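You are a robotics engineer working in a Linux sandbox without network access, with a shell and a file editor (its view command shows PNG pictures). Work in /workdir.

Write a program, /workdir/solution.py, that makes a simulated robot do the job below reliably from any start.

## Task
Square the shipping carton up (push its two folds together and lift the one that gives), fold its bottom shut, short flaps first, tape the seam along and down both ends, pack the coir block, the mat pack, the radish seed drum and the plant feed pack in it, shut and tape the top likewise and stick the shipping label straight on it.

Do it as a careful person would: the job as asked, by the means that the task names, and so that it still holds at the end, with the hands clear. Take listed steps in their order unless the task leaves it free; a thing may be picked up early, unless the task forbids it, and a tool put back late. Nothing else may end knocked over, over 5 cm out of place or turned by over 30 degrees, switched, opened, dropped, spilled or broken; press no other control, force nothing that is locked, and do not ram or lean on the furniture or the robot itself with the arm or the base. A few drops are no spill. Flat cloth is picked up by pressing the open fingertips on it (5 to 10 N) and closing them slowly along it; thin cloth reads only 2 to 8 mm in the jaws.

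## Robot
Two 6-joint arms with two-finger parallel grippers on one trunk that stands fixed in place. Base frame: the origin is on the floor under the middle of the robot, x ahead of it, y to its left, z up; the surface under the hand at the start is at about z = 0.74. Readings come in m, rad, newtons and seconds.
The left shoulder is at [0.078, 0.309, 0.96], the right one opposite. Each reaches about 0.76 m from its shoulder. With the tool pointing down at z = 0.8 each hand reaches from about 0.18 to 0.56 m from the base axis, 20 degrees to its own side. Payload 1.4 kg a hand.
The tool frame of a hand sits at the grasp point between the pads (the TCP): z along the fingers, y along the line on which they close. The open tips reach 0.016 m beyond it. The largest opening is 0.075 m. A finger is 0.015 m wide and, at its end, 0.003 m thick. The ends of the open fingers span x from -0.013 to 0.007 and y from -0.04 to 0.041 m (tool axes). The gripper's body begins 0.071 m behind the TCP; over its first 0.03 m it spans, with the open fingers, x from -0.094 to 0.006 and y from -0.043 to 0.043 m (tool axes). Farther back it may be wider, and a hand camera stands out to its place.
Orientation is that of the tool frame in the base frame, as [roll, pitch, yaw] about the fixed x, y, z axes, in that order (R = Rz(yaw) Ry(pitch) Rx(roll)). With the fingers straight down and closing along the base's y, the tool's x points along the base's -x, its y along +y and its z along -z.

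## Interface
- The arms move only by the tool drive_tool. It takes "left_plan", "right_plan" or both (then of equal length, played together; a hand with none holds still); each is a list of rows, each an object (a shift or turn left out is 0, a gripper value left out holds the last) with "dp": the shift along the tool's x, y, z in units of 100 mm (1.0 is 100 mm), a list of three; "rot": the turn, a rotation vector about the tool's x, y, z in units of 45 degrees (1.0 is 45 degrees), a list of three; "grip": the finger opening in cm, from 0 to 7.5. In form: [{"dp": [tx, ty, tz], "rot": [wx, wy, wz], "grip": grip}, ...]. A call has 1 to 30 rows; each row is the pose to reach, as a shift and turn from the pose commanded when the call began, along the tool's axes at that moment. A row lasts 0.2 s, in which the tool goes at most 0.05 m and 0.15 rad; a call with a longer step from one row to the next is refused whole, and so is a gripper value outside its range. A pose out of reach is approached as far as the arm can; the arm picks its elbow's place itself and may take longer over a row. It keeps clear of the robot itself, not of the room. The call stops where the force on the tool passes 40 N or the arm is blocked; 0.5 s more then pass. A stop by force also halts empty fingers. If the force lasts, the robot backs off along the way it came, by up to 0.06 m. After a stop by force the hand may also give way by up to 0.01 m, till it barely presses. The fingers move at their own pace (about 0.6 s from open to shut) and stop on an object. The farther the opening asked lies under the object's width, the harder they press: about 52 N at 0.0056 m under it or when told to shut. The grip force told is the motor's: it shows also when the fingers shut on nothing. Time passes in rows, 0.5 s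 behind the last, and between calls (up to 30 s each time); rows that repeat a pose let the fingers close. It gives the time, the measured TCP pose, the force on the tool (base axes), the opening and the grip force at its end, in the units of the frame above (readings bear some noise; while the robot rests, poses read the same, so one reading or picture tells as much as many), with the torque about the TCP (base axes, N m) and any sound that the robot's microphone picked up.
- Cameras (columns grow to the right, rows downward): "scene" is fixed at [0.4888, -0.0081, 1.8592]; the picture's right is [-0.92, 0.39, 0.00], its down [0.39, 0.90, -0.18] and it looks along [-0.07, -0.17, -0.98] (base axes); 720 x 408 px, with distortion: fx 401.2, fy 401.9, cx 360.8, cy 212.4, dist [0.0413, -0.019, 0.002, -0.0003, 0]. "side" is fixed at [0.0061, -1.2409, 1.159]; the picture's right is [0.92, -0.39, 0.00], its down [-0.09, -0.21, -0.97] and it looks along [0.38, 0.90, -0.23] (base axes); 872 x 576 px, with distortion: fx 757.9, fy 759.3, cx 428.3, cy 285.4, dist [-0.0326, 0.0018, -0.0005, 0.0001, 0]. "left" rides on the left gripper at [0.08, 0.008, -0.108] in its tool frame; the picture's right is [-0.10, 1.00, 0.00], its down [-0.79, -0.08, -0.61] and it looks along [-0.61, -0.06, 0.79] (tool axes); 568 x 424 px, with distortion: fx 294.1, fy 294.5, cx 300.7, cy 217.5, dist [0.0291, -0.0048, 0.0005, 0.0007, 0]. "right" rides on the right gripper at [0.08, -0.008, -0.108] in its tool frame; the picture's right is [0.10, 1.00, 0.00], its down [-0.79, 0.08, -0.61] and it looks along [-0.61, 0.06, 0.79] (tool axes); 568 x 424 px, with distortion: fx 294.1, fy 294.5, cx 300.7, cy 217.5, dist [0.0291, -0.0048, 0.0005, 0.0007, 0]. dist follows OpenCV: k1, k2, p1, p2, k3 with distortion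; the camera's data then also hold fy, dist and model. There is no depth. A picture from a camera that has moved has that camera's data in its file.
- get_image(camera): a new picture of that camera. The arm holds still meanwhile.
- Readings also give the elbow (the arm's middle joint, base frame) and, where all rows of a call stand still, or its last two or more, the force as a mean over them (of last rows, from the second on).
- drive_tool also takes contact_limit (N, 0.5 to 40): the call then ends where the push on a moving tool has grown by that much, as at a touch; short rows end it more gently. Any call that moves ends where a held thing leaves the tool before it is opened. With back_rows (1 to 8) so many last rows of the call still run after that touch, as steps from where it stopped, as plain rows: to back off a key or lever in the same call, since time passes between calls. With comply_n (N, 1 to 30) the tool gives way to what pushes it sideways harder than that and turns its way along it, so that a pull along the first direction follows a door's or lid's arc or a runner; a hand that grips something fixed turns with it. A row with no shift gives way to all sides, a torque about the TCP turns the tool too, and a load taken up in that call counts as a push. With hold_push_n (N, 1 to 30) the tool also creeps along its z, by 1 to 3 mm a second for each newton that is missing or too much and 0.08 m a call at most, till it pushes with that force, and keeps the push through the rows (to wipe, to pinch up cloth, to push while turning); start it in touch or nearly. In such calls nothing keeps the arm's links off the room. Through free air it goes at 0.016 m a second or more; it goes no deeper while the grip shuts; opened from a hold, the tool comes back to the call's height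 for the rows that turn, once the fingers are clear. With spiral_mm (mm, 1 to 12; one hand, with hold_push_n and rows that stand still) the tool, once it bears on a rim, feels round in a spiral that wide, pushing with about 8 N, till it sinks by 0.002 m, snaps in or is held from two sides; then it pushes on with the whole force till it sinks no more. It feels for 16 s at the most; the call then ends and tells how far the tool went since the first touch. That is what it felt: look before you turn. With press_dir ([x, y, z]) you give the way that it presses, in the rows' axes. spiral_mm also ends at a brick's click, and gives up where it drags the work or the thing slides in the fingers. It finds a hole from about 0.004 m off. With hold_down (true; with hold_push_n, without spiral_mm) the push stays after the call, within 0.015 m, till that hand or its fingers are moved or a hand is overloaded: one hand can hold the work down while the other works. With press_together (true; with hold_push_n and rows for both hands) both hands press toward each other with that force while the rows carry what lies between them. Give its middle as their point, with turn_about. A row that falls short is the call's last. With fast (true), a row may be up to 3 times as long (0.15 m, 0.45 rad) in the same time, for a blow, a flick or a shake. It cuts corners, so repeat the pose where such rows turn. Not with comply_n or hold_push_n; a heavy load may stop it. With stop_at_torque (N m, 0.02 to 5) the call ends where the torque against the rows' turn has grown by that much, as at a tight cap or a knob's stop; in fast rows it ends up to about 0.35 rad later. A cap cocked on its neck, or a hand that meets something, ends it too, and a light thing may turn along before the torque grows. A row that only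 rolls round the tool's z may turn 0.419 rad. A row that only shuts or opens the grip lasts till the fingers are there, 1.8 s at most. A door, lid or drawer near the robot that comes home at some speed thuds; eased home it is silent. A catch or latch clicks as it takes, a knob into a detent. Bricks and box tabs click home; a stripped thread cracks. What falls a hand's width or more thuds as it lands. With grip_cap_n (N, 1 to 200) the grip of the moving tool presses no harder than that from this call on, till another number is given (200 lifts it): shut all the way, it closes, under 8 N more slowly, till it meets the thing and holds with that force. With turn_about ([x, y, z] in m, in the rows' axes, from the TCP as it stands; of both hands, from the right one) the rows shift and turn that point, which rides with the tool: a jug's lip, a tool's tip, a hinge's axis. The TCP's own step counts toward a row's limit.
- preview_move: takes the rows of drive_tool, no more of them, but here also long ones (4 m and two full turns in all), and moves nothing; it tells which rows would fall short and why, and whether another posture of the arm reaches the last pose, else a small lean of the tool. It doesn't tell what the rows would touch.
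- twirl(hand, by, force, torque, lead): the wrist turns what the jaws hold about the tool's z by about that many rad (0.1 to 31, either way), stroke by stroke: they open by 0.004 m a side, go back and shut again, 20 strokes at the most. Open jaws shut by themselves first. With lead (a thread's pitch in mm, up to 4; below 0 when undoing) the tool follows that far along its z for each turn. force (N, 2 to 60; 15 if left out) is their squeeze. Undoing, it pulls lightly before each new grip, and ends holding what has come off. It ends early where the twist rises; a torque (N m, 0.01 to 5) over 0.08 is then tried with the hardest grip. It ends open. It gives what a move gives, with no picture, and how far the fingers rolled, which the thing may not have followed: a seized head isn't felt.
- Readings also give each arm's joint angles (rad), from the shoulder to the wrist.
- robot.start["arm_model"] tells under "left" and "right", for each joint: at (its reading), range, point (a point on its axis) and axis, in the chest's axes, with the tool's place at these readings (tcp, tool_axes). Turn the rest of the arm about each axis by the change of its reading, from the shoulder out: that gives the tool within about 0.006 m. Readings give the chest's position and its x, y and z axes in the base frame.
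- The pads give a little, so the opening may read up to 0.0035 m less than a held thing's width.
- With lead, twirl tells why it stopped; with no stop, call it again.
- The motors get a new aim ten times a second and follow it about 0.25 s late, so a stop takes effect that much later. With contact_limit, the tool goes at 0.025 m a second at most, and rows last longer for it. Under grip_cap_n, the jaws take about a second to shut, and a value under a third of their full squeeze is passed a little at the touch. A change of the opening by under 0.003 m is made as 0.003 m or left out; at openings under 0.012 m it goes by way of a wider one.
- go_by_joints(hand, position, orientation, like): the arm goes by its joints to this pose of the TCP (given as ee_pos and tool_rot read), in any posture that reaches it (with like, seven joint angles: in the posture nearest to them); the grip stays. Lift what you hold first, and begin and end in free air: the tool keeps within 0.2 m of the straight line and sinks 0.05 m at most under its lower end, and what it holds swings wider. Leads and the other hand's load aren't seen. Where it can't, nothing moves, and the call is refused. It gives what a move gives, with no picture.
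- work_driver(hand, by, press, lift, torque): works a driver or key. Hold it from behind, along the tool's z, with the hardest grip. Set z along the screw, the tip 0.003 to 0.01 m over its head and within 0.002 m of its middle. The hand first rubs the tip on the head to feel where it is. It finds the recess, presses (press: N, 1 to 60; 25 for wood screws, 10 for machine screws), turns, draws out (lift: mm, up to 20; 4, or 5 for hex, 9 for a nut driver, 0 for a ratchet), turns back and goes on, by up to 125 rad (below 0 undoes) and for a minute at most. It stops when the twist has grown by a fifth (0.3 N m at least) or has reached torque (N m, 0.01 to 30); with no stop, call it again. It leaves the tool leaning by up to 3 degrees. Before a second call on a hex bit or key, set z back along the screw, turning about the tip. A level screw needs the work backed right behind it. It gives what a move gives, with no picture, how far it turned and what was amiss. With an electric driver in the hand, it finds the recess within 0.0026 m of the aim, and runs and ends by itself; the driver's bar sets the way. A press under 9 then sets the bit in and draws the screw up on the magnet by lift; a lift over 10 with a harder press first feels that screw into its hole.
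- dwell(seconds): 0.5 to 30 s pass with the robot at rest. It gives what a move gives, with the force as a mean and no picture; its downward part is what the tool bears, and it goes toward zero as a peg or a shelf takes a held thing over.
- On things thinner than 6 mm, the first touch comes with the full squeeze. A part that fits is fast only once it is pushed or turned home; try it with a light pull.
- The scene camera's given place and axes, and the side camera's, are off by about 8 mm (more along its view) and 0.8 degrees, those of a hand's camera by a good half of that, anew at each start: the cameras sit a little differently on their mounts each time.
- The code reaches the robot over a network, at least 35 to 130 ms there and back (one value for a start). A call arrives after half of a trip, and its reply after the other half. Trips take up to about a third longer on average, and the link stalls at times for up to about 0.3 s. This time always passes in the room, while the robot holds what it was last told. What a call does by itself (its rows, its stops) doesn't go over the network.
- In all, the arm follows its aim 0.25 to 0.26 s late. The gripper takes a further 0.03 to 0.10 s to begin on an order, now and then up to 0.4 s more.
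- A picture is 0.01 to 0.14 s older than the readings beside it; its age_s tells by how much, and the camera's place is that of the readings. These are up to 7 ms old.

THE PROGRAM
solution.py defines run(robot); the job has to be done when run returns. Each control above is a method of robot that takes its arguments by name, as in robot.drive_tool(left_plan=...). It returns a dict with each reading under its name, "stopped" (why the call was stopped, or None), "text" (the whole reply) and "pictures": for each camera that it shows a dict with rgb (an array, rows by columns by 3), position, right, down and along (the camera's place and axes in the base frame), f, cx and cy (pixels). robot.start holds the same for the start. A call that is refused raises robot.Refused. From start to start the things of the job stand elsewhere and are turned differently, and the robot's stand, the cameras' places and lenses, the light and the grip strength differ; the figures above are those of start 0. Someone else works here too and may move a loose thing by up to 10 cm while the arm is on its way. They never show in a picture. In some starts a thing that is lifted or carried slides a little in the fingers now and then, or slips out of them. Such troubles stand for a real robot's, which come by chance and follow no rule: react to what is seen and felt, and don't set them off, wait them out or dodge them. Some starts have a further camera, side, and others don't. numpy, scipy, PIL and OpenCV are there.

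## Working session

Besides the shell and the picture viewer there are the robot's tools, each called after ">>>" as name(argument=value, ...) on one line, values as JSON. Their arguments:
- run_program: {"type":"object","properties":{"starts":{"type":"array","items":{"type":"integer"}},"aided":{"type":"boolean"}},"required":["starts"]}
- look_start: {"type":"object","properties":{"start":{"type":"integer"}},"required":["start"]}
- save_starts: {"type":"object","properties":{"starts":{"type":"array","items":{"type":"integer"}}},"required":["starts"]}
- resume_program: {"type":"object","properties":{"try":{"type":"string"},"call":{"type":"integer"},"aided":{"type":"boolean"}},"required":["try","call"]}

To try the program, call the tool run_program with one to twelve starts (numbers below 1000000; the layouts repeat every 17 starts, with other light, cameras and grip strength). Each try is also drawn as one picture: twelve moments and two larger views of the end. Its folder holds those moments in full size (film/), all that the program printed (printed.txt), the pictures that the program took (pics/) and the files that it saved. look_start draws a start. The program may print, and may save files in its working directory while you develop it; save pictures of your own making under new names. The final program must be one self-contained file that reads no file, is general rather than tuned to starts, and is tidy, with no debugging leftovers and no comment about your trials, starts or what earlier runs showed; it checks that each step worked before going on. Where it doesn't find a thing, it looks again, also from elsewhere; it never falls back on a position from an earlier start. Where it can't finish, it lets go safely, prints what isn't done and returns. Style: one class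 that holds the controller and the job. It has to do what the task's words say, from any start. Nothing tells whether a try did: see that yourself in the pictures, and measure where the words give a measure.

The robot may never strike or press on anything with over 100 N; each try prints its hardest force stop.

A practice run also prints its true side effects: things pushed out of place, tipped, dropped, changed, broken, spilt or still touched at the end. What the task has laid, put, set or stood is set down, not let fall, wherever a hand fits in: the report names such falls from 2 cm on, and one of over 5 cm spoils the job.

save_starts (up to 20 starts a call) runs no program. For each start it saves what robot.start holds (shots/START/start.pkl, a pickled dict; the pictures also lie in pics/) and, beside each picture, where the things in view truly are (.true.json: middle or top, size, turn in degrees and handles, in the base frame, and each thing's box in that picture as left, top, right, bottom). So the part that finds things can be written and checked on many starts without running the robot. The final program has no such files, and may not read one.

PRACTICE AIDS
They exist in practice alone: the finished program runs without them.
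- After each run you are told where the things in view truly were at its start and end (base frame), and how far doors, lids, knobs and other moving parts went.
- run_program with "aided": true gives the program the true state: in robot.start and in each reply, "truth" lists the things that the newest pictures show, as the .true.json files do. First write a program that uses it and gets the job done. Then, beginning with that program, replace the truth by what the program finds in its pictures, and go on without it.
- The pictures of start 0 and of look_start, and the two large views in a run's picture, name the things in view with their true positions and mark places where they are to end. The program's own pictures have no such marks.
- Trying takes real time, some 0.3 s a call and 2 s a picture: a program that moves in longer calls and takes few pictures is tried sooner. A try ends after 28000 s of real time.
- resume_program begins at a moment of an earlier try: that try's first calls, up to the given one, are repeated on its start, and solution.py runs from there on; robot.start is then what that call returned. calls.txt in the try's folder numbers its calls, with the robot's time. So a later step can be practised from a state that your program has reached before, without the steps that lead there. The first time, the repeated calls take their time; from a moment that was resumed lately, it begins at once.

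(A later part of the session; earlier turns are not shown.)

```bash
cd /workdir && cat src/30_control.py src/60_carton.py
```

```text
# ---------------------------------------------------------------- the robot and its job

class Packer:
    """The controller of both arms, and the job."""

    def __init__(self, robot):
        self.robot = robot
        self.reading = robot.start
        self.arms = {}
        for hand in SIDE:
            self.arms[hand] = Record(
                q=self.joints(hand), command=self.read_pose(hand), in_step=True, lag=FRICTION_LAG.copy(),
                slack=np.zeros(6), bias=np.zeros(6), error=np.zeros(13), grip=robot.start[hand + "_finger_gap"],
                push=ZERO, contact=TIP, weight=0.0, weight_at=ZERO, held=np.zeros((0, 4)))
        self.table_z = 0.74
        self.things = {}
        self.mounts = {camera: np.zeros(6) for camera in ("left", "right", "scene")}
        self.lenses = {}
        self.first_views = [self.view(camera, robot.start["pictures"][camera]) for camera in self.mounts]

    # ------------------------------------------------------------ readings

    def read_pose(self, hand):
        R = Rotation.from_euler("xyz", self.reading[hand + "_tool_rot"]).as_matrix()
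        return np.array(self.reading[hand + "_ee_pos"], float), R

    def joints(self, hand):
        return inverse(*self.read_pose(hand), hand)[0]

    def pose(self, hand):
        """Where the tool is."""
        return Way(*true_forward(self.joints(hand), hand, self.arms[hand].error))

    def aim(self, hand):
        """Where the tool was last told to be."""
        arm = self.arms[hand]
        return Way(*true_forward(arm.q, hand, arm.error), arm.grip, arm.push)

    def gap(self, hand):
        return self.reading[hand + "_finger_gap"]

    # ------------------------------------------------------------ motion

    def spring_offset(self, hand, q, push):
        """How far the soft joints must be driven past q to bear the load and give the push."""
        arm = self.arms[hand]
        torque = joint_torques(q, hand, arm.weight_at, arm.weight * Z) if arm.weight else 0
        return (torque + (joint_torques(q, hand, arm.contact, push) if np.any(push) else 0)) / STIFFNESS

    def move(self, speed=0.12, joints=False, hold=0, **ways):
        """Moves one or both hands through their ways, in straight lines or by the joints."""
        ways = {hand: way if isinstance(way, list) else [way] for hand, way in ways.items()}
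        legs = max(map(len, ways.values()))
        for hand, given in ways.items():
            ways[hand] = [self.aim(hand)]
            for way in given + given[-1:] * (legs - len(given)):
                ways[hand].append(way if way.grip is not None else way._replace(grip=ways[hand][-1].grip))

        def state(hand, at):
            leg, error = min(int(at), legs - 1), self.arms[hand].error
            (a, b), part = ways[hand][leg:leg + 2], at - leg
            if joints:
                q, room = true_inverse(b.p, b.R, hand, error)
                first = true_inverse(a.p, a.R, hand, error)[0] if leg else self.arms[hand].q
                q = first + part * (q - first)
            else:
                q, room = true_inverse(a.p + part * (b.p - a.p), a.R @ spin(part * unspin(a.R.T @ b.R)), hand, error)
            if room < -0.03:
                raise Trouble(f"the {hand} hand cannot reach that far")
            return q, a.grip + part * (b.grip - a.grip), a.push + part * (b.push - a.push)

        marks, spans = np.linspace(0, legs, 4 * legs + 1), 0.01
        for hand in ways:
            q = np.array([q + self.spring_offset(hand, q, push) / 2 for q, _, push in (state(hand, m) for m in marks)])
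            p, R = forward(q, hand)
            turns = np.maximum(norm(unspin(np.swapaxes(R[:-1], 1, 2) @ R[1:])), np.abs(np.diff(q, axis=0)).max(1) / 1.5)
            spans = np.maximum(spans, np.maximum(norm(np.diff(p, axis=0)) / speed, turns / min(0.62, 0.2 + 3 * speed)))
        times = np.r_[0, np.cumsum(spans)]
        pace = np.r_[0.6, np.ones(max(0, int(np.ceil(times[-1] / 0.2 - 1.6)))), 0.7, 0.3, np.zeros(hold)]
        steps = np.interp(np.cumsum(pace) / pace.sum() * times[-1], times, marks)
        self.play({hand: [state(hand, at) for at in steps] for hand in ways})

    def play(self, states, **options):
        """Drives through rows of (joint angles, grip, push), leading each joint by its friction."""
        paths = {hand: [] for hand in states}
        for row in zip(*states.values()):
            ends, cuts = {}, 1
            for hand, (q, grip, push) in zip(states, row):
                arm = self.arms[hand]
                arm.slack = np.clip(arm.slack + np.clip((q - arm.q) / (0.15 * DEG), -1.2, 1.2), -1, 1)
                arm.bias = arm.bias * np.exp(-np.abs(q - arm.q).max() / 0.3)
                lead = q + arm.slack * arm.lag + arm.bias + self.spring_offset(hand, q, push)
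                p, R = forward(np.clip(lead, Q_LOW + vec(0, 0, 0.3, 0, 0, 0) + 0.01, Q_HIGH - 0.01), hand)
                p0, R0 = (paths[hand] or [arm.command])[-1][:2]
                turn = unspin(R0.T @ R)
                ends[hand] = p0, R0, p - p0, turn, None if grip == arm.grip and not options else grip
                cuts = max(cuts, int(max(norm(p - p0) / 0.049, norm(turn) / 0.146)) + 1)
                arm.q, arm.grip, arm.push = q, grip, push
            for hand, (p, R, shift, turn, grip) in ends.items():
                paths[hand] += [(p + shift * k / cuts, R @ spin(turn * k / cuts), grip) for k in range(1, cuts + 1)]
        count = max(map(len, paths.values()))
        for chunk in np.array_split(np.arange(count), -(-count // 30)):
            self.send({hand: [path[k] for k in chunk] for hand, path in paths.items()}, options)

    def send(self, paths, options):
        plans = {}
        for hand, path in paths.items():
            p0, R0 = self.arms[hand].command
            plans[hand + "_plan"] = [
                {"dp": (R0.T @ (p - p0) * 10).tolist(), "rot": (unspin(R0.T @ R) / (45 * DEG)).tolist(),
                 **({} if grip is None else {"grip": float(np.clip(100 * grip, 0, 7.5))})} for p, R, grip in path]
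        self.reading = self.robot.drive_tool(**plans, **options)
        fault = self.reading["stopped"] or next((key for key in self.reading if "out of reach" in key), None)
        for hand, path in paths.items():
            arm = self.arms[hand]
            arm.command = path[-1][:2]
            if fault:
                arm.command, arm.q, arm.in_step = self.read_pose(hand), self.joints(hand), False
                arm.slack, arm.bias, arm.push = np.zeros(6), np.zeros(6), ZERO
        if fault:
            raise Trouble(f"a move was cut short: {fault}")

    def resync(self, hand):
        """After a stop, makes the robot's commanded pose a known one again. Needs free air."""
        arm = self.arms[hand]
        p, R = forward(arm.q, hand)
        try:
            self.reading = self.robot.go_by_joints(hand=hand, position=p.tolist(), like=np.insert(arm.q, 2, 0).tolist(),
                                                   orientation=Rotation.from_matrix(R).as_euler("xyz").tolist())
        except self.robot.Refused:
            return
        arm.command, arm.in_step = (p, R), not self.reading["stopped"]

    def settle(self, *hands):
        """Takes out what the joints of free hands still lag behind."""
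        for hand in hands:
            arm = self.arms[hand]
            miss = arm.q - self.joints(hand)
            way = np.sign(miss) * (np.abs(miss) > 0.12 * DEG)
            arm.bias = arm.bias + miss * (way * arm.slack > 0.9)
            arm.slack = np.where(way != 0, way, arm.slack)
        self.play({hand: [(self.arms[hand].q, self.arms[hand].grip, self.arms[hand].push)] * 2 for hand in hands})

    def shift(self, hand, by, speed=0.12, push=ZERO, grip=None):
        aim = self.aim(hand)
        self.move(speed, **{hand: Way(aim.p + by, aim.R, grip, push)})

    def set_grip(self, hand, opening, force=200):
        arm = self.arms[hand]
        self.play({hand: [(arm.q, opening, arm.push)]}, grip_cap_n=force)

    # ------------------------------------------------------------ planning

    def balls(self, hand, q=None, grip=None):
        """Balls that fill an arm and what it holds; those of the fingers and of the held thing come last."""
        arm = self.arms[hand]
        local = link_balls(hand, arm.grip if grip is None else grip)
        local[-1] = np.vstack([local[-1], arm.held])
        parts = []
        q = inverse(*true_forward(arm.q if q is None else q, hand, arm.error), hand)[0]
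        for (origin, R), part in zip(links(q, hand), local):
            centres = origin[..., None, :] + part[:, :3] @ np.swapaxes(R, -1, -2)
            parts.append(np.concatenate([centres, np.broadcast_to(part[:, 3:], centres[..., :1].shape)], -1))
        return np.concatenate(parts, -2)

    def clearance(self, hand, balls, touch=(), ignore=(), extra=()):
        """Gap to the surroundings. The fingers and what they hold may meet the things named in touch."""
        centres, radii = balls[..., :3], balls[..., 3]
        blunt = balls.shape[-2] - FINGER_BALLS - len(self.arms[hand].held)
        gaps = [(centres[..., 2] - radii - self.table_z)[..., :blunt if "table" in touch else None].min(-1) + 0.005]
        gaps += [(box_distance(centres[..., 5:, :], box) - radii[..., 5:]).min(-1) - 0.005 for box in ROBOT_BODY]
        solids = [(box, name in touch) for name, thing in self.things.items() if name not in ignore
                  for box in solid(thing)] + [(box, True) for box in extra]
        for box, touched in solids:
            some = slice(5, blunt if touched else None)
            gaps.append((box_distance(centres[..., some, :], box) - radii[..., some]).min(-1))
        if "arm" not in ignore:
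            gaps.append(ball_gap(balls, self.balls(OTHER[hand])) - 0.01)
        return np.min(gaps, 0)

    def rate(self, hand, p, R, grip=0.0, cost=0.0, touch=(), ignore=(), extra=None, ample=0.03):
        """Costs of candidate runs of tool poses (candidates by steps); extra holds further boxes for each step."""
        p, R = np.broadcast_to(p, R.shape[:-1]), R
        q, room = true_inverse(p, R, hand, self.arms[hand].error)
        room = room.min(1) - (np.abs(np.diff(q, axis=1)).max((1, 2), initial=0) > 1.5)
        cost = cost + 4 * np.maximum(1 - room / 0.3, 0) ** 2
        keep = np.flatnonzero(room > 0.03)
        if not len(keep):
            raise Trouble(f"no pose of the {hand} hand reaches there")
        keep = keep[np.argsort(cost[keep])[:600]]
        balls = self.balls(hand, q[keep], grip)
        if extra is None:
            gap = self.clearance(hand, balls, touch, ignore).min(1)
        else:
            gap = np.min([self.clearance(hand, balls[:, k], touch, ignore, more) for k, more in enumerate(extra)], 0)
        cost = cost[keep] + 6 * np.maximum(1 - gap / ample, 0) ** 2
        return [Record(index=keep[k], cost=cost[k], gap=gap[k], room=room[keep[k]], balls=balls[k],
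                       ways=[Way(*pose) for pose in zip(p[keep[k]], R[keep[k]])]) for k in np.argsort(cost)[:60]]

    @staticmethod
    def pair(left, right):
        """The best two of the rated runs for both hands at once."""
        best = (np.inf,)
        for a, b in sorted(product(left, right), key=lambda two: two[0].cost + two[1].cost):
            if a.cost + b.cost >= best[0]:
                break
            gap = ball_gap(a.balls[:, 5:], b.balls[:, 5:]).min()
            best = min(best, (a.cost + b.cost + 8 * max(1 - gap / 0.05, 0) ** 2, gap, a, b), key=lambda x: x[0])
        return Record(cost=best[0], gap=best[1], left=best[2], right=best[3])

    def route(self, hand, goal, grip):
        """Joint angles on a clear way to the goal."""
        start = self.arms[hand].q
        ends = self.clearance(hand, self.balls(hand, np.array([start, goal]), grip))

        def clear(a, b, want):
            q = np.linspace(a, b, 3 + int(np.abs(b - a).max(initial=0) / 0.1), axis=-2)
            need = np.minimum(*(gap - 0.004 + 0.04 * norm(q - end) for gap, end in zip(ends, (start, goal))))
            return (self.clearance(hand, self.balls(hand, q, grip)) > np.minimum(need, want)).all(-1)

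        def length(a, b):
            return norm((a - b) * vec(1, 1, 1, 0.7, 0.7, 0.7))

        random = np.random.default_rng(0)
        for want, spread in ((0.03, 0.3), (0.025, 0.6), (0.01, 0.5)):
            if clear(start, goal, want):
                return [goal]
            vias = start + random.uniform(-0.2, 1.2, (400, 1)).clip(0, 1) * (goal - start)
            vias = np.clip(vias + spread * random.normal(vec(0, -0.7, 0, 0, 0, 0), 0.8, (400, 6)), Q_LOW + 0.1, Q_HIGH - 0.1)
            p = forward(vias, hand)[0]
            vias = vias[(vias[:, 2] > 0.6) & (p[:, 0] > 0.05) & (p[:, 0] < 0.7) & (np.abs(p[:, 1]) < 0.68) & (p[:, 2] < 1.35)
                        & (norm(inverse(*forward(vias, hand), hand)[0] - vias) < 0.01)]
            vias = vias[self.clearance(hand, self.balls(hand, vias, grip)) > want]
            vias = vias[np.argsort(length(start, vias) + length(vias, goal))][:100]
            outs, ins = [], []
            for some in np.array_split(vias, 10) if len(vias) >= 10 else []:
                out, back = clear(start, some, want), clear(some, goal, want)
                if (out & back).any():
                    return [some[out & back][0], goal]
                outs, ins = outs + list(some[out]), ins + list(some[back])
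            for a, b in sorted(product(outs, ins), key=lambda v: length(start, v[0]) + length(*v) + length(v[1], goal))[:80]:
                if clear(a, b, want):
                    return [a, b, goal]
        raise Trouble(f"no clear way for the {hand} hand")

    def travel(self, **goals):
        """Brings one hand, or one after the other, through free air to a pose."""
        for hand, goal in goals.items():
            arm = self.arms[hand]
            q, room = true_inverse(goal.p, goal.R, hand, arm.error)
            if room < 0:
                raise Trouble(f"the {hand} hand cannot reach that far")
            if not arm.in_step:
                self.resync(hand)
            route = self.route(hand, q, max(self.gap(hand), goal.grip or 0))
            ways = [Way(*true_forward(via, hand, arm.error)) for via in route[:-1]] + [goal]
            self.move(0.21, joints=True, **{hand: ways})

    def stow(self, *hands, outward=75):
        """Folds arms away to their sides."""
        for hand in hands:
            q = vec(-outward * DEG, -0.35, 2.0, 0.9, np.pi / 2, 0)
            self.travel(**{hand: Way(*true_forward(q, hand, self.arms[hand].error))})

    # ------------------------------------------------------------ squaring and turning the carton

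    def square_up(self):
        """Pushes the two folds together, lifts the one that gives, and bends the creases far enough to stay square."""
        carton = self.things["carton"]
        u, yaw = carton.R[:, 0], heading(carton.R[:, 0])
        fold = vec(*carton.p[:2], self.table_z + CARD) - (LENGTH + WIDTH * cos(carton.angle)) / 2 * u

        def corner(angle):
            return fold + (LENGTH + WIDTH * cos(angle)) * u + WIDTH * sin(angle) * Z

        def stop(angle, push=ZERO, off=ZERO):
            return by_tip(fold - 0.003 * u + off, leaning(yaw, 30 + angle / 8, yaw + 90), 0.0, push)

        def astride(angle, push=ZERO, off=ZERO):
            """One finger lies on the back wall, the other pushes the corner."""
            tilt = np.interp(angle, (10, 45, 110, 150), (10, 25, 28, 15))
            R, drop = leaning(yaw, -tilt, yaw + 90) @ rot(Y, -min(angle / 3, 15)), 0.06 * sin(tilt)
            beyond = max(-drop * sin(tilt) / cos(tilt), (CARD - (drop - CARD) * cos(angle)) / sin(angle))
            point = corner(angle) + (beyond - 0.03 * cos(tilt)) * u + (CARD - drop / 2) * Z - TIP_RADIUS * R[:, 2]
            return by_tip(point + off, R, 0.06, push)

        def beside(angle, push=ZERO, off=ZERO):
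            R = leaning(yaw, 3, yaw + 90) @ rot(Y, -min(angle / 3, 15))
            return by_tip(corner(angle) + (0.003 + angle / 15000) * u - 0.003 * Z + off, R, 0.0, push)

        def bend(hold, angles, down=0.0):
            forces = [max(4, 0 if down else 190 / angle) * unit(fold - corner(angle)) for angle in angles]
            self.move(0.05, left=[stop(angle, -(f @ u) * u - 3 * Z) for angle, f in zip(angles, forces)],
                      right=[hold(angle, f - down * angle / 100 * Z) for angle, f in zip(angles, forces)])

        self.travel(left=stop(2, off=0.05 * Z - 0.015 * u), right=beside(2, off=0.05 * Z + 0.015 * u))
        self.move(0.05, left=[stop(2, -Z, -0.015 * u), stop(2, 3 * u - 2 * Z)], right=[beside(1, -Z, 0.015 * u), beside(1, -3 * u - Z)])
        force = 26
        self.move(0.04, left=stop(2, force * u - 3 * Z), right=beside(2, -force * u))
        self.move(0.02, right=beside(11, -force * u))
        bend(beside, (20, 30, 45, 60, 75, 85))
        self.move(0.1, left=stop(2, -2 * Z), right=[beside(angle, off=off * u) for angle, off in ((75, 0), (60, 0), (45, 0), (30, 0.005), (25, 0.03))])
        self.move(0.1, right=[beside(25, off=0.03 * u + 0.06 * Z), astride(40, off=0.03 * (u + Z))], hold=2)
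        self.move(0.06, right=[astride(28, off=0.018 * u), astride(20, off=0.01 * u)])
        bend(astride, (30, 45, 60, 75, 90, 100), 4)
        self.shift("left", 0.17 * Z - 0.12 * u)
        self.move(0.05, hold=2, right=[astride(angle, -u - 5 * Z) for angle in (112, 124, 136)])
        self.move(0.06, right=[astride(angle, off=off * (u + Z)) for angle, off in ((130, 0), (110, 0.003), (95, 0.006), (85, 0.012), (80, 0.04))])
        self.things["carton"] = changed(carton, angle=85, p=(fold + corner(85)) / 2)

    def tumble(self, turn, spot, yaw):
        """Lifts the carton between both hands by its short walls, turns it about the seam's line and sets it down."""
        carton = self.things["carton"]
        u, plates = carton.R[:, 0], carton_plates(carton)
        stages = []; assert carton.angle > 70
        for part, lift in ((0, 0), (0.03, 0.03), (0.25, 0.025), (0.5, 0.025), (0.75, 0.025), (1, 0.025), (1, -0.003)):
            R = rot(Z, part * wrap(yaw - heading(u))) @ rot(u, part * turn) @ carton.R
            depth = -min(corners(box)[:, 2].min() for box in placed(plates.values(), ZERO, R))
            stages.append(changed(carton, R=R, part=part, p=vec(*carton.p[:2] + part * (spot - carton.p[:2]), self.table_z + depth + lift)))
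        centres, frames, parts = (np.array([getattr(stage, key) for stage in stages]) for key in ("p", "R", "part"))
        solids = [solid(stage) for stage in stages]
        tips = {hand: centres + frames @ (plates[hand].centre + 0.006 * plates[hand].axes[:, 2]) for hand in SIDE}
        phase, first, last = (a[:, None] for a in grid(range(0, 360, 10), range(-48, 49, 8), range(-48, 49, 8)))
        R = frames @ plates["left"].axes @ rot(Z, phase) @ DOWN @ rot(Y, first + parts * (last - first))
        drivers = self.rate("left", tips["left"] - R @ TIP, R, 0.06, (np.abs(last - first) / 40 + (first ** 2 + last ** 2) / 4000)[:, 0],
                            ignore=("carton", "arm"), extra=solids, ample=0.02)
        way, tilt, roll = (a[:, None] for a in grid(range(-60, 61, 15), range(35, 81, 15), range(0, 360, 30)))
        R = leaning(heading(-frames[:, :, 0]) + way, tilt, heading(frames[:, :, 0]) + roll)
        pivots = self.rate("right", tips["right"] - R @ TIP, R, 0.0, 1 + R[:, 0, :, 2] @ u,
                           ignore=("carton", "arm"), extra=solids, ample=0.02)
        best = self.pair(drivers, pivots)
        runs, grips = {"left": best.left.ways, "right": best.right.ways}, {"left": 0.06, "right": 0.0}

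        def at(hand, k, squeeze=0.0, off=0.0):
            inward = SIDE[hand] * frames[k, :, 0]
            return Way(runs[hand][k].p - off * inward, runs[hand][k].R, grips[hand], squeeze * inward)

        self.travel(**{hand: at(hand, 0, off=0.03) for hand in SIDE})
        self.move(0.04, **{hand: [at(hand, 0), at(hand, 0, 6)] for hand in SIDE})
        self.pic('side')
        for k in range(1, len(stages)):
            self.move(0.07, **{hand: at(hand, k, 6) for hand in SIDE})
            self.pic('side', 'scene')
        self.move(0.04, **{hand: [at(hand, -1), at(hand, -1, off=0.03)] for hand in SIDE})
        self.things["carton"] = stages[-1]
```

```bash
cd /workdir && cat src/20_vision.py src/40_look.py dev.py j3.py j4.py mk rs show
```

```text
# ---------------------------------------------------------------- pictures

def project(view, points):
    """Pixels of points; those behind the camera or far outside its field land outside the picture."""
    local = (points - view.p) @ view.R
    x, y = np.moveaxis(np.clip(local[..., :2] / np.maximum(local[..., 2:], 1e-3), -1.6, 1.6), -1, 0)
    (k1, k2, p1, p2, k3), r2 = view.dist, x * x + y * y
    near = np.minimum(r2, 2.0)
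    gain = 1 + near * (k1 + near * (k2 + near * k3))
    bent = np.stack([x * gain + 2 * p1 * x * y + p2 * (r2 + 2 * x * x),
                     y * gain + 2 * p2 * x * y + p1 * (r2 + 2 * y * y)], -1)
    return bent * np.diag(view.K)[:2] + view.K[:2, 2]


def rays(view, pixels):
    flat = cv2.undistortPoints(np.asarray(pixels, float).reshape(-1, 1, 2), view.K, view.dist).reshape(-1, 2)
    return np.c_[flat, np.ones(len(flat))] @ view.R.T


def on_level(view, pixels, z):
    along = rays(view, pixels)
    return view.p + along * ((z - view.p[2]) / np.minimum(along[:, 2:], -0.02))


def sample(image, pixels):
    """Values of an image at any array of pixels; zero outside it."""
    flat = np.asarray(pixels, np.float32).reshape(-1, 2)
    rows = np.pad(flat, ((0, 256 - len(flat) % 256), (0, 0))).reshape(-1, 256, 2)
    values = cv2.remap(image, rows, None, cv2.INTER_LINEAR).reshape((-1,) + image.shape[2:])
    return values[:len(flat)].reshape(np.shape(pixels)[:-1] + image.shape[2:])


def gripper_outline(grip):
    """Corners of the convex parts of a gripper that its own camera sees, in the tool's axes."""
    parts = [vec(*product((0.008, -0.06), (-0.05, 0.05), (-0.069, -0.125)))]
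    for s in (-1, 1):
        a, b, c = s * grip / 2, s * (grip / 2 + 0.003), s * (grip / 2 + 0.027)
        parts.append(vec((0.006, a, 0.017), (0.006, b, 0.017), (-0.012, a, 0.017),
                         *product((0.008, -0.094), (a, c), (-0.062, -0.072))))
    return parts


def tints(rgb):
    """Log brightness, redness and blueness."""
    red, green, blue = np.moveaxis(np.log(rgb.astype(np.float32) + 8), -1, 0)
    return np.stack([green, red - green, blue - green], -1)


def corners(box):
    return box.centre + (vec(*product((-1, 1), repeat=3)) * box.half) @ box.axes.T


def behind(eye, points, boxes, shrink=0.0004):
    """Which points the boxes hide from an eye."""
    hidden = np.zeros(points.shape[:-1], bool)
    for box in boxes:
        start, along = (eye - box.centre) @ box.axes, (points - eye) @ box.axes + 1e-9
        a, b = (shrink - box.half - start) / along, (box.half - shrink - start) / along
        hidden |= np.minimum(a, b).max(-1) < np.minimum(np.maximum(a, b).min(-1), 1)
    return hidden


def outline(view, boxes, spacing=0.008):
    """Points on the silhouette of boxes: the box, the place in it (from -1 to 1) and the outward way in the picture."""
    which, local, along, outward = [], [], [], []
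    for k, box in enumerate(boxes):
        eye = (view.p - box.centre) @ box.axes / box.half
        for axis, s, t in product(range(3), (-1, 1), (-1, 1)):
            a, b, count = s * EYE[axis - 1], t * EYE[axis - 2], int(2 * box.half[axis] / spacing)
            if (eye @ a > 1) != (eye @ b > 1):
                local += [a + b + EYE[axis] * ((2 * n + 1) / count - 1) for n in range(count)]
                which, along = which + [k] * count, along + [box.axes[:, axis]] * count
                outward += [box.axes @ (a + b)] * count
    which, local = np.array(which), np.array(local)
    points = spots(boxes, which, local)
    away = unit(np.cross(points - view.p, along))
    away *= np.sign((away * outward).sum(1))[:, None]
    pixels = project(view, points)
    normal = unit(project(view, points + 1e-4 * np.array(along)) - pixels)[:, ::-1] * (1, -1)
    normal *= np.sign((normal * (project(view, points + 1e-4 * away) - pixels)).sum(1))[:, None]
    free = ~behind(view.p, 2 * (points + 0.0008 * away) - view.p, boxes)
    return which[free], local[free], normal[free]


def spots(boxes, which, local):
    centre, half, axes = (np.array(part)[which] for part in zip(*boxes))
    return centre + apply(axes, local * half)


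def find_steps(view, image, pixels, normal, reach):
    """How far along each normal the image falls most steeply, and by how much."""
    width = 1 + reach / 12
    offsets = np.arange(-int(reach + 3 * width), int(reach + 3 * width) + 0.1, 0.5)
    line = pixels[:, None] + offsets[:, None] * normal[:, None]
    fall = -gaussian_filter1d(sample(image, line), 2 * width, order=1) * 5 * width
    valid = minimum_filter1d(sample(view.open, line), int(8 * width))
    best = np.clip((fall * valid * np.exp(-0.5 * (offsets / reach) ** 2)).argmax(1), 1, len(offsets) - 2)
    a, b, c = (fall[np.arange(len(best)), best + k] for k in (-1, 0, 1))
    peak = valid[np.arange(len(best)), best] * (np.abs(offsets[best]) <= reach)
    return offsets[best] + np.clip((a - c) / np.minimum(a - 2 * b + c, -1e-6) / 4, -1, 1), b * peak


def improve(misses, x, spread, scale, trust=1.0):
    """One robust least-squares step on x, whose parts are known to lie within about spread of zero."""
    miss = misses(x)
    slope = np.column_stack([(misses(x + 1e-3 * step) - miss) / 1e-3 for step in np.diag(spread)])
    step = np.zeros(len(x))
    for _ in range(4):
        weighted = slope.T * trust / (scale ** 2 + (miss + slope @ step) ** 2)
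        step = -np.linalg.solve(weighted @ slope + np.eye(len(x)), weighted @ miss + x / spread)
    return x + step * spread

    # ------------------------------------------------------------ looking

    def look(self, camera):
        if camera in SIDE:
            self.reading = self.robot.dwell(seconds=0.5)
        return self.view(camera, self.robot.get_image(camera=camera)["pictures"][camera])

    def view(self, camera, picture):
        """A picture with its camera's data and a mask of the pixels that the robot does not hide."""
        view = Record(camera=camera, rgb=np.ascontiguousarray(picture["rgb"], np.uint8),
                      K=vec((picture["f"], 0, picture["cx"]), (0, picture.get("fy", picture["f"]), picture["cy"]), Z),
                      dist=np.array(picture.get("dist", np.zeros(5)), float), p=np.array(picture["position"], float),
                      R=spin(unspin(np.column_stack([picture["right"], picture["down"], picture["along"]]))))
        view.given = view.p, view.R
        if camera in SIDE:
            if camera not in self.lenses:
                p, R = self.read_pose(camera)
                self.lenses[camera] = changed(view, rgb=view.rgb[..., 0] * 0, p=R.T @ (view.p - p), R=R.T @ view.R)
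            R = view.R @ self.lenses[camera].R.T
            view.q = inverse(view.p - R @ self.lenses[camera].p, R, camera)[0]
        self.locate(view)
        hidden = np.zeros(view.rgb.shape[:2], np.uint8)
        if camera in SIDE:
            p, R = true_forward(view.q, camera, self.arms[camera].error)
            for part in gripper_outline(self.gap(camera)):
                cv2.fillConvexPoly(hidden, cv2.convexHull(project(view, p + part @ R.T).astype(np.int32)), 1)
            hidden = cv2.dilate(hidden, np.ones((15, 15) if self.mounts[camera].any() else (35, 35), np.uint8))
        for hand in set(SIDE) - {camera}:
            balls = self.balls(hand, self.joints(hand), self.gap(hand))
            for pixel, depth, radius in zip(project(view, balls[:, :3]), (balls[:, :3] - view.p) @ view.R[:, 2], balls[:, 3]):
                if depth > 0.06:
                    cv2.circle(hidden, pixel.astype(int).tolist(), int(view.K[0, 0] * (radius + 0.01) / depth), 1, -1)
        view.open = np.pad(1 - hidden[3:-3, 3:-3], 3)
        return view

    def locate(self, view, error=None, mount=None):
        """Sets a view's camera where the calibration says that it is."""
        mount = self.mounts[view.camera] if mount is None else mount
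        p, R = view.given
        if view.camera in SIDE:
            lens = self.lenses[view.camera]
            p, R = true_forward(view.q, view.camera, self.arms[view.camera].error if error is None else error)
            p, R = p + R @ lens.p, R @ lens.R
        view.p, view.R = p + R @ mount[:3], R @ spin(mount[3:])
        return view

    def survey_poses(self, hand, count):
        """Varied postures from which a hand's camera sees the flat carton; the first shows the most of it."""
        carton, lens, random = self.things["carton"], self.lenses[hand], np.random.default_rng(1)
        yaw, tilt, roll, distance, along, across = random.uniform((-180, 0, -180, 0.17, -0.1, -0.06),
                                                                  (180, 50, 180, 0.42, 0.1, 0.06), (6000, 6)).T
        sight = rot(Z, yaw) @ rot(Y, -tilt) @ DOWN @ rot(Z, roll)
        R = sight @ rot(Y, 22)
        p = carton.p + np.c_[along, across] @ carton.R.T[:2] - distance[:, None] * sight[..., 2] - R @ lens.p
        q, room = true_inverse(p, R, hand, self.arms[hand].error)
        rim = vec(*[(a, b, 0) for a in (-0.18, 0.18) for b in (-0.1, 0, 0.1)],
                  *[(a, b, 0) for b in (-0.125, 0.125) for a in (-0.14, 0, 0.14)]) @ carton.R.T + carton.p
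        column, row = np.moveaxis(project(lens, (rim - p[:, None]) @ R) - lens.K[:2, 2], -1, 0)
        seen = (np.abs(column + 15) < 250) & (row > -190) & (row < np.minimum(np.abs(column + 15) * 1.5 - 80, 90))
        keep = np.flatnonzero((room > 0.15) & (seen.reshape(-1, 4, 3).any(2).sum(1) >= 3))[:700]
        keep = keep[self.clearance(hand, self.balls(hand, q[keep], 0)) > 0.055]
        if len(keep) < count:
            raise Trouble("the carton cannot be looked at")
        chosen = [keep[np.argmax(seen[keep].sum(1) - tilt[keep] / 30 - np.abs(q[keep, 5]))]]
        apart = norm((q[:, None][keep] - q[keep]) * vec(2, 2, 2, 1.2, 1.2, 0.8))
        while len(chosen) < count:
            chosen.append(keep[apart[np.searchsorted(keep, chosen)].min(0).argmax()])
        tour = [chosen.pop(0)]
        while chosen:
            chosen.sort(key=lambda k: np.abs(q[k] - q[tour[-1]]).max())
            tour.append(chosen.pop(0))
        return [Way(p[k], R[k], 0.0) for k in tour]

    def calibrate(self, views, loose=0.03):
        """Fits the errors of arms and cameras, the table's height and the flat carton's place to its outline."""
        carton, table_z = self.things["carton"], self.table_z
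        plates = list(carton_plates(carton).values())
        arm_spread = np.r_[vec(1, 1, 1, 4, 2, 2) * DEG, [0.005] * 3, [0.6 * DEG] * 3, 0.08]
        usual = vec(0, 0.5, 1.8, 0.84, 1.57, 0)
        mount_spread = np.r_[[0.004] * 3, [0.4 * DEG] * 3]
        spread = np.r_[arm_spread, arm_spread, mount_spread, mount_spread, 2 * mount_spread, [loose] * 3, 3 * loose]

        def adopt(x):
            for hand, error in zip(SIDE, x[:26].reshape(2, 13).copy()):
                error[6:9] += forward(usual, hand)[0] - true_forward(usual, hand, error * (np.arange(13) // 3 != 2))[0]
                self.arms[hand].error = error
            self.mounts = dict(zip(self.mounts, x[26:44].reshape(3, 6)))
            self.table_z = table_z + x[46]
            self.things["carton"] = changed(carton, p=carton.p + x[44:47], R=spin(x[47] * Z) @ carton.R)
            for view in views:
                self.locate(view)
            return self.things["carton"]

        def misses(x):
            now = adopt(x)
            return np.concatenate([((project(view, now.p + points @ now.R.T) - found) * normal).sum(1)
                                   for view, points, found, normal in matches])

        warmth = [np.clip(tints(view.rgb) @ np.float32((0, 1, -1)), -0.05, 0.65) for view in views]
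        x = np.zeros(len(spread))
        for reach in (80, 60, 40, 25, 12, 6, 4, 3):
            now, matches = adopt(x), []
            boxes = placed(plates, now.p, now.R)
            for view, image in zip(views, warmth):
                which, local, normal = outline(view, boxes)
                pixels = project(view, spots(boxes, which, local))
                offset, fall = find_steps(view, image, pixels, normal, reach if view.camera in SIDE else min(reach, 10))
                good = fall > 0.2
                matches.append((view, spots(plates, which, local)[good], (pixels + offset[:, None] * normal)[good], normal[good]))
            x = improve(misses, x, spread, reach / 4, 0.15)
        self._dbg = matches, misses(x)
        return np.mean(np.abs(misses(x)) < 1.5)


# ======== DEV ========
import pickle, time, traceback, zlib
LOG = None
def log(*a):
    global LOG
    if LOG is None: LOG = open('log.txt', 'w')
    print(*[np.round(x, 3).tolist() if isinstance(x, (np.ndarray, float)) else x for x in a], file=LOG, flush=True)
class Spy:
    def __init__(s, robot): s.r = robot; s.n = 0; s.T = {}; s.start = robot.start; s.Refused = robot.Refused; s.rec = []; s.now = {}; s.take(robot.start); s.fake = type(robot).__name__ == 'Fake'
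    def take(s, r):
        s.now = {t['name'].replace('shipping carton ', ''): t for t in r.get('truth') or []}; s.T.update(s.now)
    def __getattr__(s, k):
        def f(**kw):
            s.n += 1; r = getattr(s.r, k)(**kw); s.take(r); return r
        return f
class Dev(Packer):
    def send(s, paths, options):
        try: super().send(paths, options)
        except Trouble: s.tell(paths); raise
    def play(s, states, **o):
        super().play(states, **o); s.tell(states)
    def tell(s, paths):
            l = s.reading; o = ''
            for h in paths:
                a, b = s.pose(h), s.aim(h); i = lambda v: ','.join(str(int(round(x))) for x in v)
                o += f" {h[0].upper()} {i(a.p * 1000)} e{i((a.p - b.p) * 1000)} r{norm(unspin(a.R @ b.R.T)) / DEG:.0f} F{i(l[h + '_ft_force'])} g{1000 * s.gap(h):.0f}"
                A = s.arms[h]; s.robot.rec.append((s.robot.n, h, A.q, s.joints(h), A.slack, A.bias, A.lag.copy(), A.weight, A.push))
            log(f" {s.robot.n} {l['clock']:.0f}s{o}")
            for k, v in l.items():
                if not (k.startswith(('left_', 'right_', 'chest')) or k in ('text', 'clock', 'pictures', 'truth', 'arm_model') or 'joints allow' in k or v is None): log('    !', k, ':', v)
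            s.box()
    def box(s):
        T = s.robot.T; f = lambda k: '%d' % T[k]['now'] if k in T else '.'
        o = ' '.join(e[0] + ':' + ','.join(f(f'{w} {e} flap') for w in ('left', 'right', 'front', 'back')) for e in ('bottom', 'top')) + ' w' + f('left wall' if 'left wall' in T else 'right wall')
        b = T.get('shipping carton')
        if b: o += f" {b['centre']} y{b['yaw']:.0f} t{b['tilt']}"
        if T and o != getattr(s, '_o', None): log('      box', o)
        s._o = o
    def look(s, camera):
        v = super().look(camera); s.keep(v); return v
    def keep(s, v):
        if not s.robot.fake: open(f'view{s.robot.n:04d}_{v.camera}.pk', 'wb').write(zlib.compress(pickle.dumps((v, s.state())), 1))
    def pic(s, *cs):
        for c in cs:
            try: s.robot.get_image(camera=c)
            except s.robot.Refused: pass
        s.box()
    def state(s): return {k: v for k, v in vars(s).items() if k not in ('robot', 'first_views', 'reading')} | {'reading': {k: v for k, v in s.reading.items() if k.startswith(('left_', 'right_', 'clock'))}}
    def mark(s, name):
        log('==', name, s.robot.n); open(f'mark_{name}.pk', 'wb').write(zlib.compress(pickle.dumps((s.robot.n, name, s.state(), s.robot.T))))
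    def truth(s, *only):
        T = s.robot.T
        for n, k in [('green tape gun', 'gun'), ('label feeder', 'feeder'), ('leaflet', 'leaflet')] + [(g, g) for g in GOODS]:
            if n not in T or only and k not in only: continue
            t = T[n]; R = rot(Z, t['yaw'] + 90 * (k in ('feeder', 'leaflet'))); p = vec(*t['centre'][:2], t['foot_top_z'][0])
            s.things[k] = Record(kind=k, p=vec(*t['handles'][0]) if k == 'gun' else p - R @ vec(0.0965 * (k == 'leaflet'), 0, 0), R=R)
    def true_flat(s):
        t = s.robot.T['shipping carton']; R = rot(Z, t['yaw']); s.table_z = t['foot_top_z'][0]
        return Record(kind='carton', angle=2, flaps={}, R=R, p=vec(*t['centre'][:2], s.table_z + 0.006) + 0.075 * R[:, 0])
    def true_carton(s):
        """least-squares carton pose from the parts that truth lists"""
        T = {}
        for cam in ('side', 'scene'):
            try: s.look(cam) if cam == 'scene' else s.robot.get_image(camera=cam); T |= s.robot.now
            except s.robot.Refused: pass
        s.robot.now = T; s.box(); old = s.things['carton']; w = T.get('left wall') or T.get('right wall')
        c = changed(old, angle=w['now'] if w else 180 - T['back wall']['now'] if 'back wall' in T else old.angle, flaps=dict(old.flaps)); names = {w: w + ' wall' for w in WALLS} | {'front': 'shipping carton'}
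        for w, (e, n) in product(WALLS, ((-1, 'bottom'), (1, 'top'))):
            names[w, e] = f'{w} {n} flap'
            if names[w, e] in T: c.flaps[w, e] = T[names[w, e]]['now']
        P = carton_plates(c); L = [(P[k].centre, T[n]['centre']) for k, n in names.items() if n in T]; f = T['shipping carton']
        L += [(P['front'].centre + vec(0, -.045, .0765), T['inside']['top'])] * ('inside' in T) + [(P['front'].centre + .03 * X, f['centre'] + .03 * rot(Z, f['yaw'])[:, 0])] * (len(L) < 4)
        a, b = map(np.array, zip(*L)); c.R = Rotation.align_vectors(b - b.mean(0), a - a.mean(0))[0].as_matrix(); c.p = b.mean(0) - c.R @ a.mean(0)
        log('   carton', c.p, 'yaw %.1f' % heading(c.R[:, 0]), 'up', c.R[2], 'moved', c.p - old.p, 'fit %d %.4f' % (len(L), np.abs(a @ c.R.T + c.p - b).max()))
        return c
    def find_carton(s):
        if not s.robot.fake: s.things['carton'] = s.true_carton()
        return s.things['carton']
    def rate(s, hand, *a, **k):
        r = super().rate(hand, *a, **k); log(f'   rate {hand} #{r[0].index} cost {r[0].cost:.1f} gap {r[0].gap:.3f} room {r[0].room:.2f}'); return r
    def pair(s, a, b):
        r = Packer.pair(a, b); log(f'   pair cost {r.cost:.1f} gap {r.gap:.3f}', *[f'{x.gap:.3f}/{x.room:.2f}' for x in (r.left, r.right)]); return r
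    def aided_start(s):
        s.truth(); s.stow('left', 'right'); V = [s.look('scene')]; s.truth(); s.things['carton'] = s.true_flat()
        for h in SIDE:
            for w in s.survey_poses(h, 12): s.travel(**{h: w}); V.append(s.look(h)); s.truth()
            s.stow(h)
        if not s.robot.fake: log('cal', s.calibrate(V, 1e-5)); del s._dbg
    def steps(s, *named):
        names = [n for n, f in named]
        for n, f in named[names.index(s.begin) + 1 if s.begin in names else 0:]: f(); s.mark(n)
def run(robot):
    t0 = time.time(); spy = Spy(robot)
    if 'STATE' in globals():
        s = Dev.__new__(Dev); spy.n, s.begin, st, T = pickle.loads(zlib.decompress(STATE)); st.pop('begin', 0); vars(s).update(st); s.robot = spy; spy.T = T | ({} if spy.fake else spy.T)
        if spy.fake:
            for h in SIDE: robot.setp(h, *s.arms[h].command); robot.st[h + '_finger_gap'] = s.gap(h)
    else:
        s = Dev(spy); s.begin = None
        for v in s.first_views: s.keep(v)
    try: job(s)
    except Exception as e:
        if spy.fake: raise
        log('EXC', repr(e), [f.name + ':%d' % f.lineno for f in traceback.extract_tb(e.__traceback__)]); s.pic('side', 'scene')
    finally:
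        pickle.dump(spy.rec, open('rec.pkl', 'wb')); log('real', round(time.time() - t0), 'cpu', round(time.process_time()))
def job(s):
    s.steps(('cal',s.aided_start),('sq',lambda:(s.square_up(),s.find_carton())),('t1',lambda:(s.tumble(-90,vec(.44,0),-55),s.find_carton())))
def job(s):
    def at(h,f=0,off=0,d=ZERO): i=SIDE[h]*u; return by_tip(tip[h]-off*i+d,R[h],g,f*i)
    for name,g,rl,rr,f,d,sp in (('side',0.,90,90,5,.025*Z-.03*Y,.04),('fast',0.,90,90,5,.025*Z,.15),('open',.05,0,0,5,.025*Z,.04),('open7',.05,0,0,7,.025*Z-.03*Y,.04)):
        c=s.things['carton']; u=c.R[:,0]; yaw=heading(u); P=carton_plates(c); log('---',name)
        tip={h:c.p+c.R@(P[h].centre+.006*P[h].axes[:,2]) for h in SIDE}
        R={'left':leaning(yaw,66,yaw+rl),'right':leaning(yaw+180,66,yaw+180-rr)}
        s.travel(**{h:at(h,0,.03) for h in SIDE})
        s.move(.04,**{h:[at(h),at(h,f)] for h in SIDE})
        s.move(sp,**{h:at(h,f,0,d) for h in SIDE}); s.pic('side')
        s.move(.04,**{h:[at(h,f,0,d*(X+Y)),at(h,0,.03,d*(X+Y))] for h in SIDE}); s.find_carton()
#!/bin/bash
# mk STARTS|- job files : builds the dev solution.py and dry-runs it
cd /workdir; cat src/[0-8]*.py > lib.py; cat lib.py dev.py ${@:2} > solution.py; [ $1 = - ] && python3 -m py_compile solution.py || ./dry.py $1 2>&1 | tail -${TAIL:-6}
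#!/usr/bin/env python3
# rs RUN MARK : writes st.py (state for a resume) and tells the call number
import sys,pickle,glob,zlib
d=glob.glob(f'/workdir/runs/{sys.argv[1]}*')[0]; b=open(f'{d}/mark_{sys.argv[2]}.pk','rb').read()
open('/workdir/st.py','w').write(f'STATE={b!r}\n'); print(d,'call',pickle.loads(zlib.decompress(b))[0])
#!/bin/bash
# show [from-mark] : log of the last run + montage of its side pictures
d=$(./last $S); sed -n "/== ${1:-NONE}/,\$p" $d/log.txt | grep . || cat $d/log.txt
rm -f v/a.png; ./mont.py v/a.png ${C:-4} ${W:-380} $(ls $d/pics/*${CAM:-side}.png | grep -v /000_ | tail -${N:-8} | sed "s/$/:${CROP:-0,0,2000,2000}/")
```

```bash
cd /workdir && cat off.py; ls runs; ls runs/023_start5 runs/023_start5/film; cat shots/5/pics/*scene*.true.json | head -c 5000
```

```text
"""offline helpers: from off import *"""
import glob,os,json,sys
os.chdir('/workdir')
exec(compile(''.join(open(f).read() for f in sorted(glob.glob('src/[0-8]*.py')))+open('dev.py').read(),'/workdir/lib.py','exec'))
os.system('rm -f v/a.png; cat src/[0-8]*.py dev.py > lib.py')
np.set_printoptions(precision=3,suppress=True,linewidth=200)
def log(*a): print(*[np.round(x,3).tolist() if isinstance(x,(np.ndarray,float)) else x for x in a])
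def load(f):
    v,st=pickle.loads(zlib.decompress(open(f,'rb').read())); s=Packer.__new__(Packer); vars(s).update(st)
    for a in s.arms.values(): a.error=np.r_[a.error,0][:13]
    return s,v
def views(d,cam=''): return sorted(glob.glob(f'runs/{d}/view*{cam}.pk'))
def shot(n):
    return Packer(Record(start=pickle.load(open(f'shots/{n}/start.pkl','rb'))))
def truth(n): return {t['name']:t for f in glob.glob(f'shots/{n}/pics/*.true.json') for t in json.load(open(f))['things']}
def mont(ims,cols,w,out='v/a.png'):
    ims=[cv2.resize(i,(w,int(i.shape[0]*w/i.shape[1])),interpolation=cv2.INTER_AREA if w<i.shape[1] else cv2.INTER_CUBIC) for i in ims]; h=max(i.shape[0] for i in ims)
    ims=[np.pad(i,((0,h-i.shape[0]),(0,0),(0,0))) for i in ims]; ims+=[ims[0]*0]*(-len(ims)%cols)
    cv2.imwrite(out,np.vstack([np.hstack(ims[i:i+cols]) for i in range(0,len(ims),cols)])[...,::-1])
def masked(v):
    im=v.rgb.copy(); cv2.drawContours(im,cv2.findContours(v.open,cv2.RETR_LIST,cv2.CHAIN_APPROX_NONE)[0],-1,(0,255,255),1); return im
def dots(im,P,col=(255,0,0),r=1):
    for p in np.reshape(P,(-1,2)): cv2.circle(im,np.round(p*16).astype(int).tolist(),int(r*16),col,-1,cv2.LINE_AA,4)
    return im
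def text(im,t): cv2.putText(im,str(t),(4,22),0,0.7,(255,255,0),2); return im
002_start0
003_start0
004_start0
005_start1
005_start15
005_start5
006_start5
007_start5
008_start5
009_start5
010_start5
011_start5
012_start5
013_start5
014_start5
015_start5
016_start17
016_start19
016_start24
016_start25
016_start26
016_start28
016_start5
017_start5
018_start22
019_start5
020_start5
021_start5
022_start5
023_start5
024_start5
025_start5
026_start5
027_start5
028_start5
029_start5
runs/023_start5:
calls.txt
film
film.png
log.txt
mark_sq.pk
mark_t1.pk
pics
printed.txt
rec.pkl
solution.py
view0099_scene.pk
view0109_scene.pk

runs/023_start5/film:
00_114s.png
01_120s.png
02_128s.png
03_135s.png
04_142s.png
05_152s.png
06_161s.png
07_166s.png
08_175s.png
09_186s.png
10_186s.png
11_186s.png
{"time_s": 0.0, "things": [{"name": "shipping carton", "centre": [0.406, 0.003, 0.746], "size": [0.21, 0.101, 0.004], "yaw": -92.0, "tilt": 0, "foot_top_z": [0.744, 0.747]}, {"name": "coir block", "centre": [0.597, 0.152, 0.76], "size": [0.085, 0.052, 0.032], "yaw": 82.0, "tilt": 0, "foot_top_z": [0.744, 0.776], "box": [222, 196, 260, 225]}, {"name": "shipping carton inside", "top": [0.361, 0.005, 0.822], "size": [0.198, 0.138], "yaw": -92.0}, {"name": "mat pack", "centre": [0.628, 0.032, 0.758], "size": [0.095, 0.05, 0.028], "yaw": -19.0, "tilt": 0, "foot_top_z": [0.744, 0.772], "box": [271, 164, 293, 203]}, {"name": "radish seed drum", "centre": [0.606, -0.323, 0.766], "size": [0.05, 0.05, 0.044], "yaw": 131.0, "tilt": 0, "foot_top_z": [0.744, 0.788], "box": [401, 130, 421, 154]}, {"name": "plant feed pack", "centre": [0.614, -0.239, 0.765], "size": [0.04, 0.04, 0.042], "yaw": -28.0, "tilt": 0, "foot_top_z": [0.744, 0.786], "box": [372, 140, 388, 162]}, {"name": "shipping label", "centre": [0.417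, 0.313, 0.819], "size": [0.076, 0.114, 0.0], "yaw": -92.0, "tilt": 0, "foot_top_z": [0.818, 0.82], "box": [172, 268, 217, 325]}, {"name": "green tape gun", "centre": [0.447, -0.461, 0.773], "size": [0.307, 0.125, 0.058], "yaw": 2.0, "tilt": 0, "foot_top_z": [0.744, 0.802], "handles": [[0.354, -0.481, 0.773]], "box": [452, 113, 524, 225]}, {"name": "shipping carton left bottom flap", "centre": [0.322, 0.037, 0.752], "handles": [[0.291, 0.014, 0.753]], "moves": "turns", "axis": [-0.04, -1.0, 0.03], "pivot": [0.36, 0.035, 0.752], "now": 0.0, "shut_open": [90.0, 0.0], "box": [294, 268, 356, 318]}, {"name": "shipping carton front bottom flap", "centre": [0.317, 0.007, 0.746], "handles": [[0.288, 0.042, 0.746]], "moves": "turns", "axis": [0.04, 1.0, 0.0], "pivot": [0.355, 0.005, 0.746], "now": 0.0, "shut_open": [90.0, 0.0], "box": [300, 270, 380, 320]}, {"name": "shipping carton left wall", "centre": [0.407, 0.033, 0.752], "moves": "turns", "axis": [-1.0, 0.04, 0.0], "pivot": [0.404, -0.042, 0.753], "now": 2.0, "shut_open": [90.0, 0.0], "box": [298, 234, 347, 279]}, {"name": "label feeder", "centre": [0.443, 0.312, 0.781], "size": [0.12, 0.118, 0.075], "yaw": -92.0, "tilt": 0, "foot_top_z": [0.744, 0.819], "box": [161, 254, 229, 320]}, {"name": "shipping carton left top flap", "centre": [0.492, 0.03, 0.752], "handles": [[0.521, 0.029, 0.752]], "moves": "turns", "axis": [0.04, 1.0, -0.03], "pivot": [0.453, 0.032, 0.752], "now": 0.0, "shut_open": [90.0, 0.0], "box": [297, 207, 333, 247]}, {"name": "shipping carton back bottom flap", "centre": [0.311, -0.143, 0.755], "handles": [[0.28, -0.176, 0.755]], "moves": "turns", "axis": [-0.04, -1.0, 0.0], "pivot": [0.349, -0.145, 0.755], "now": 0.0, "shut_open": [90.0, 0.0], "box": [348, 241, 436, 297]}, {"name": "shipping carton front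 top flap", "centre": [0.494, 0.0, 0.746], "handles": [[0.524, -0.001, 0.746]], "moves": "turns", "axis": [-0.04, -1.0, 0.0], "pivot": [0.456, 0.001, 0.746], "now": 0.0, "shut_open": [90.0, 0.0], "box": [302, 207, 334, 234]}, {"name": "shipping carton back wall", "centre": [0.4, -0.147, 0.755], "moves": "turns", "axis": [-1.0, 0.04, 0.0], "pivot": [0.396, -0.251, 0.753], "now": 178.0, "shut_open": [90.0, 0.0], "box": [333, 205, 426, 270]}]}
```

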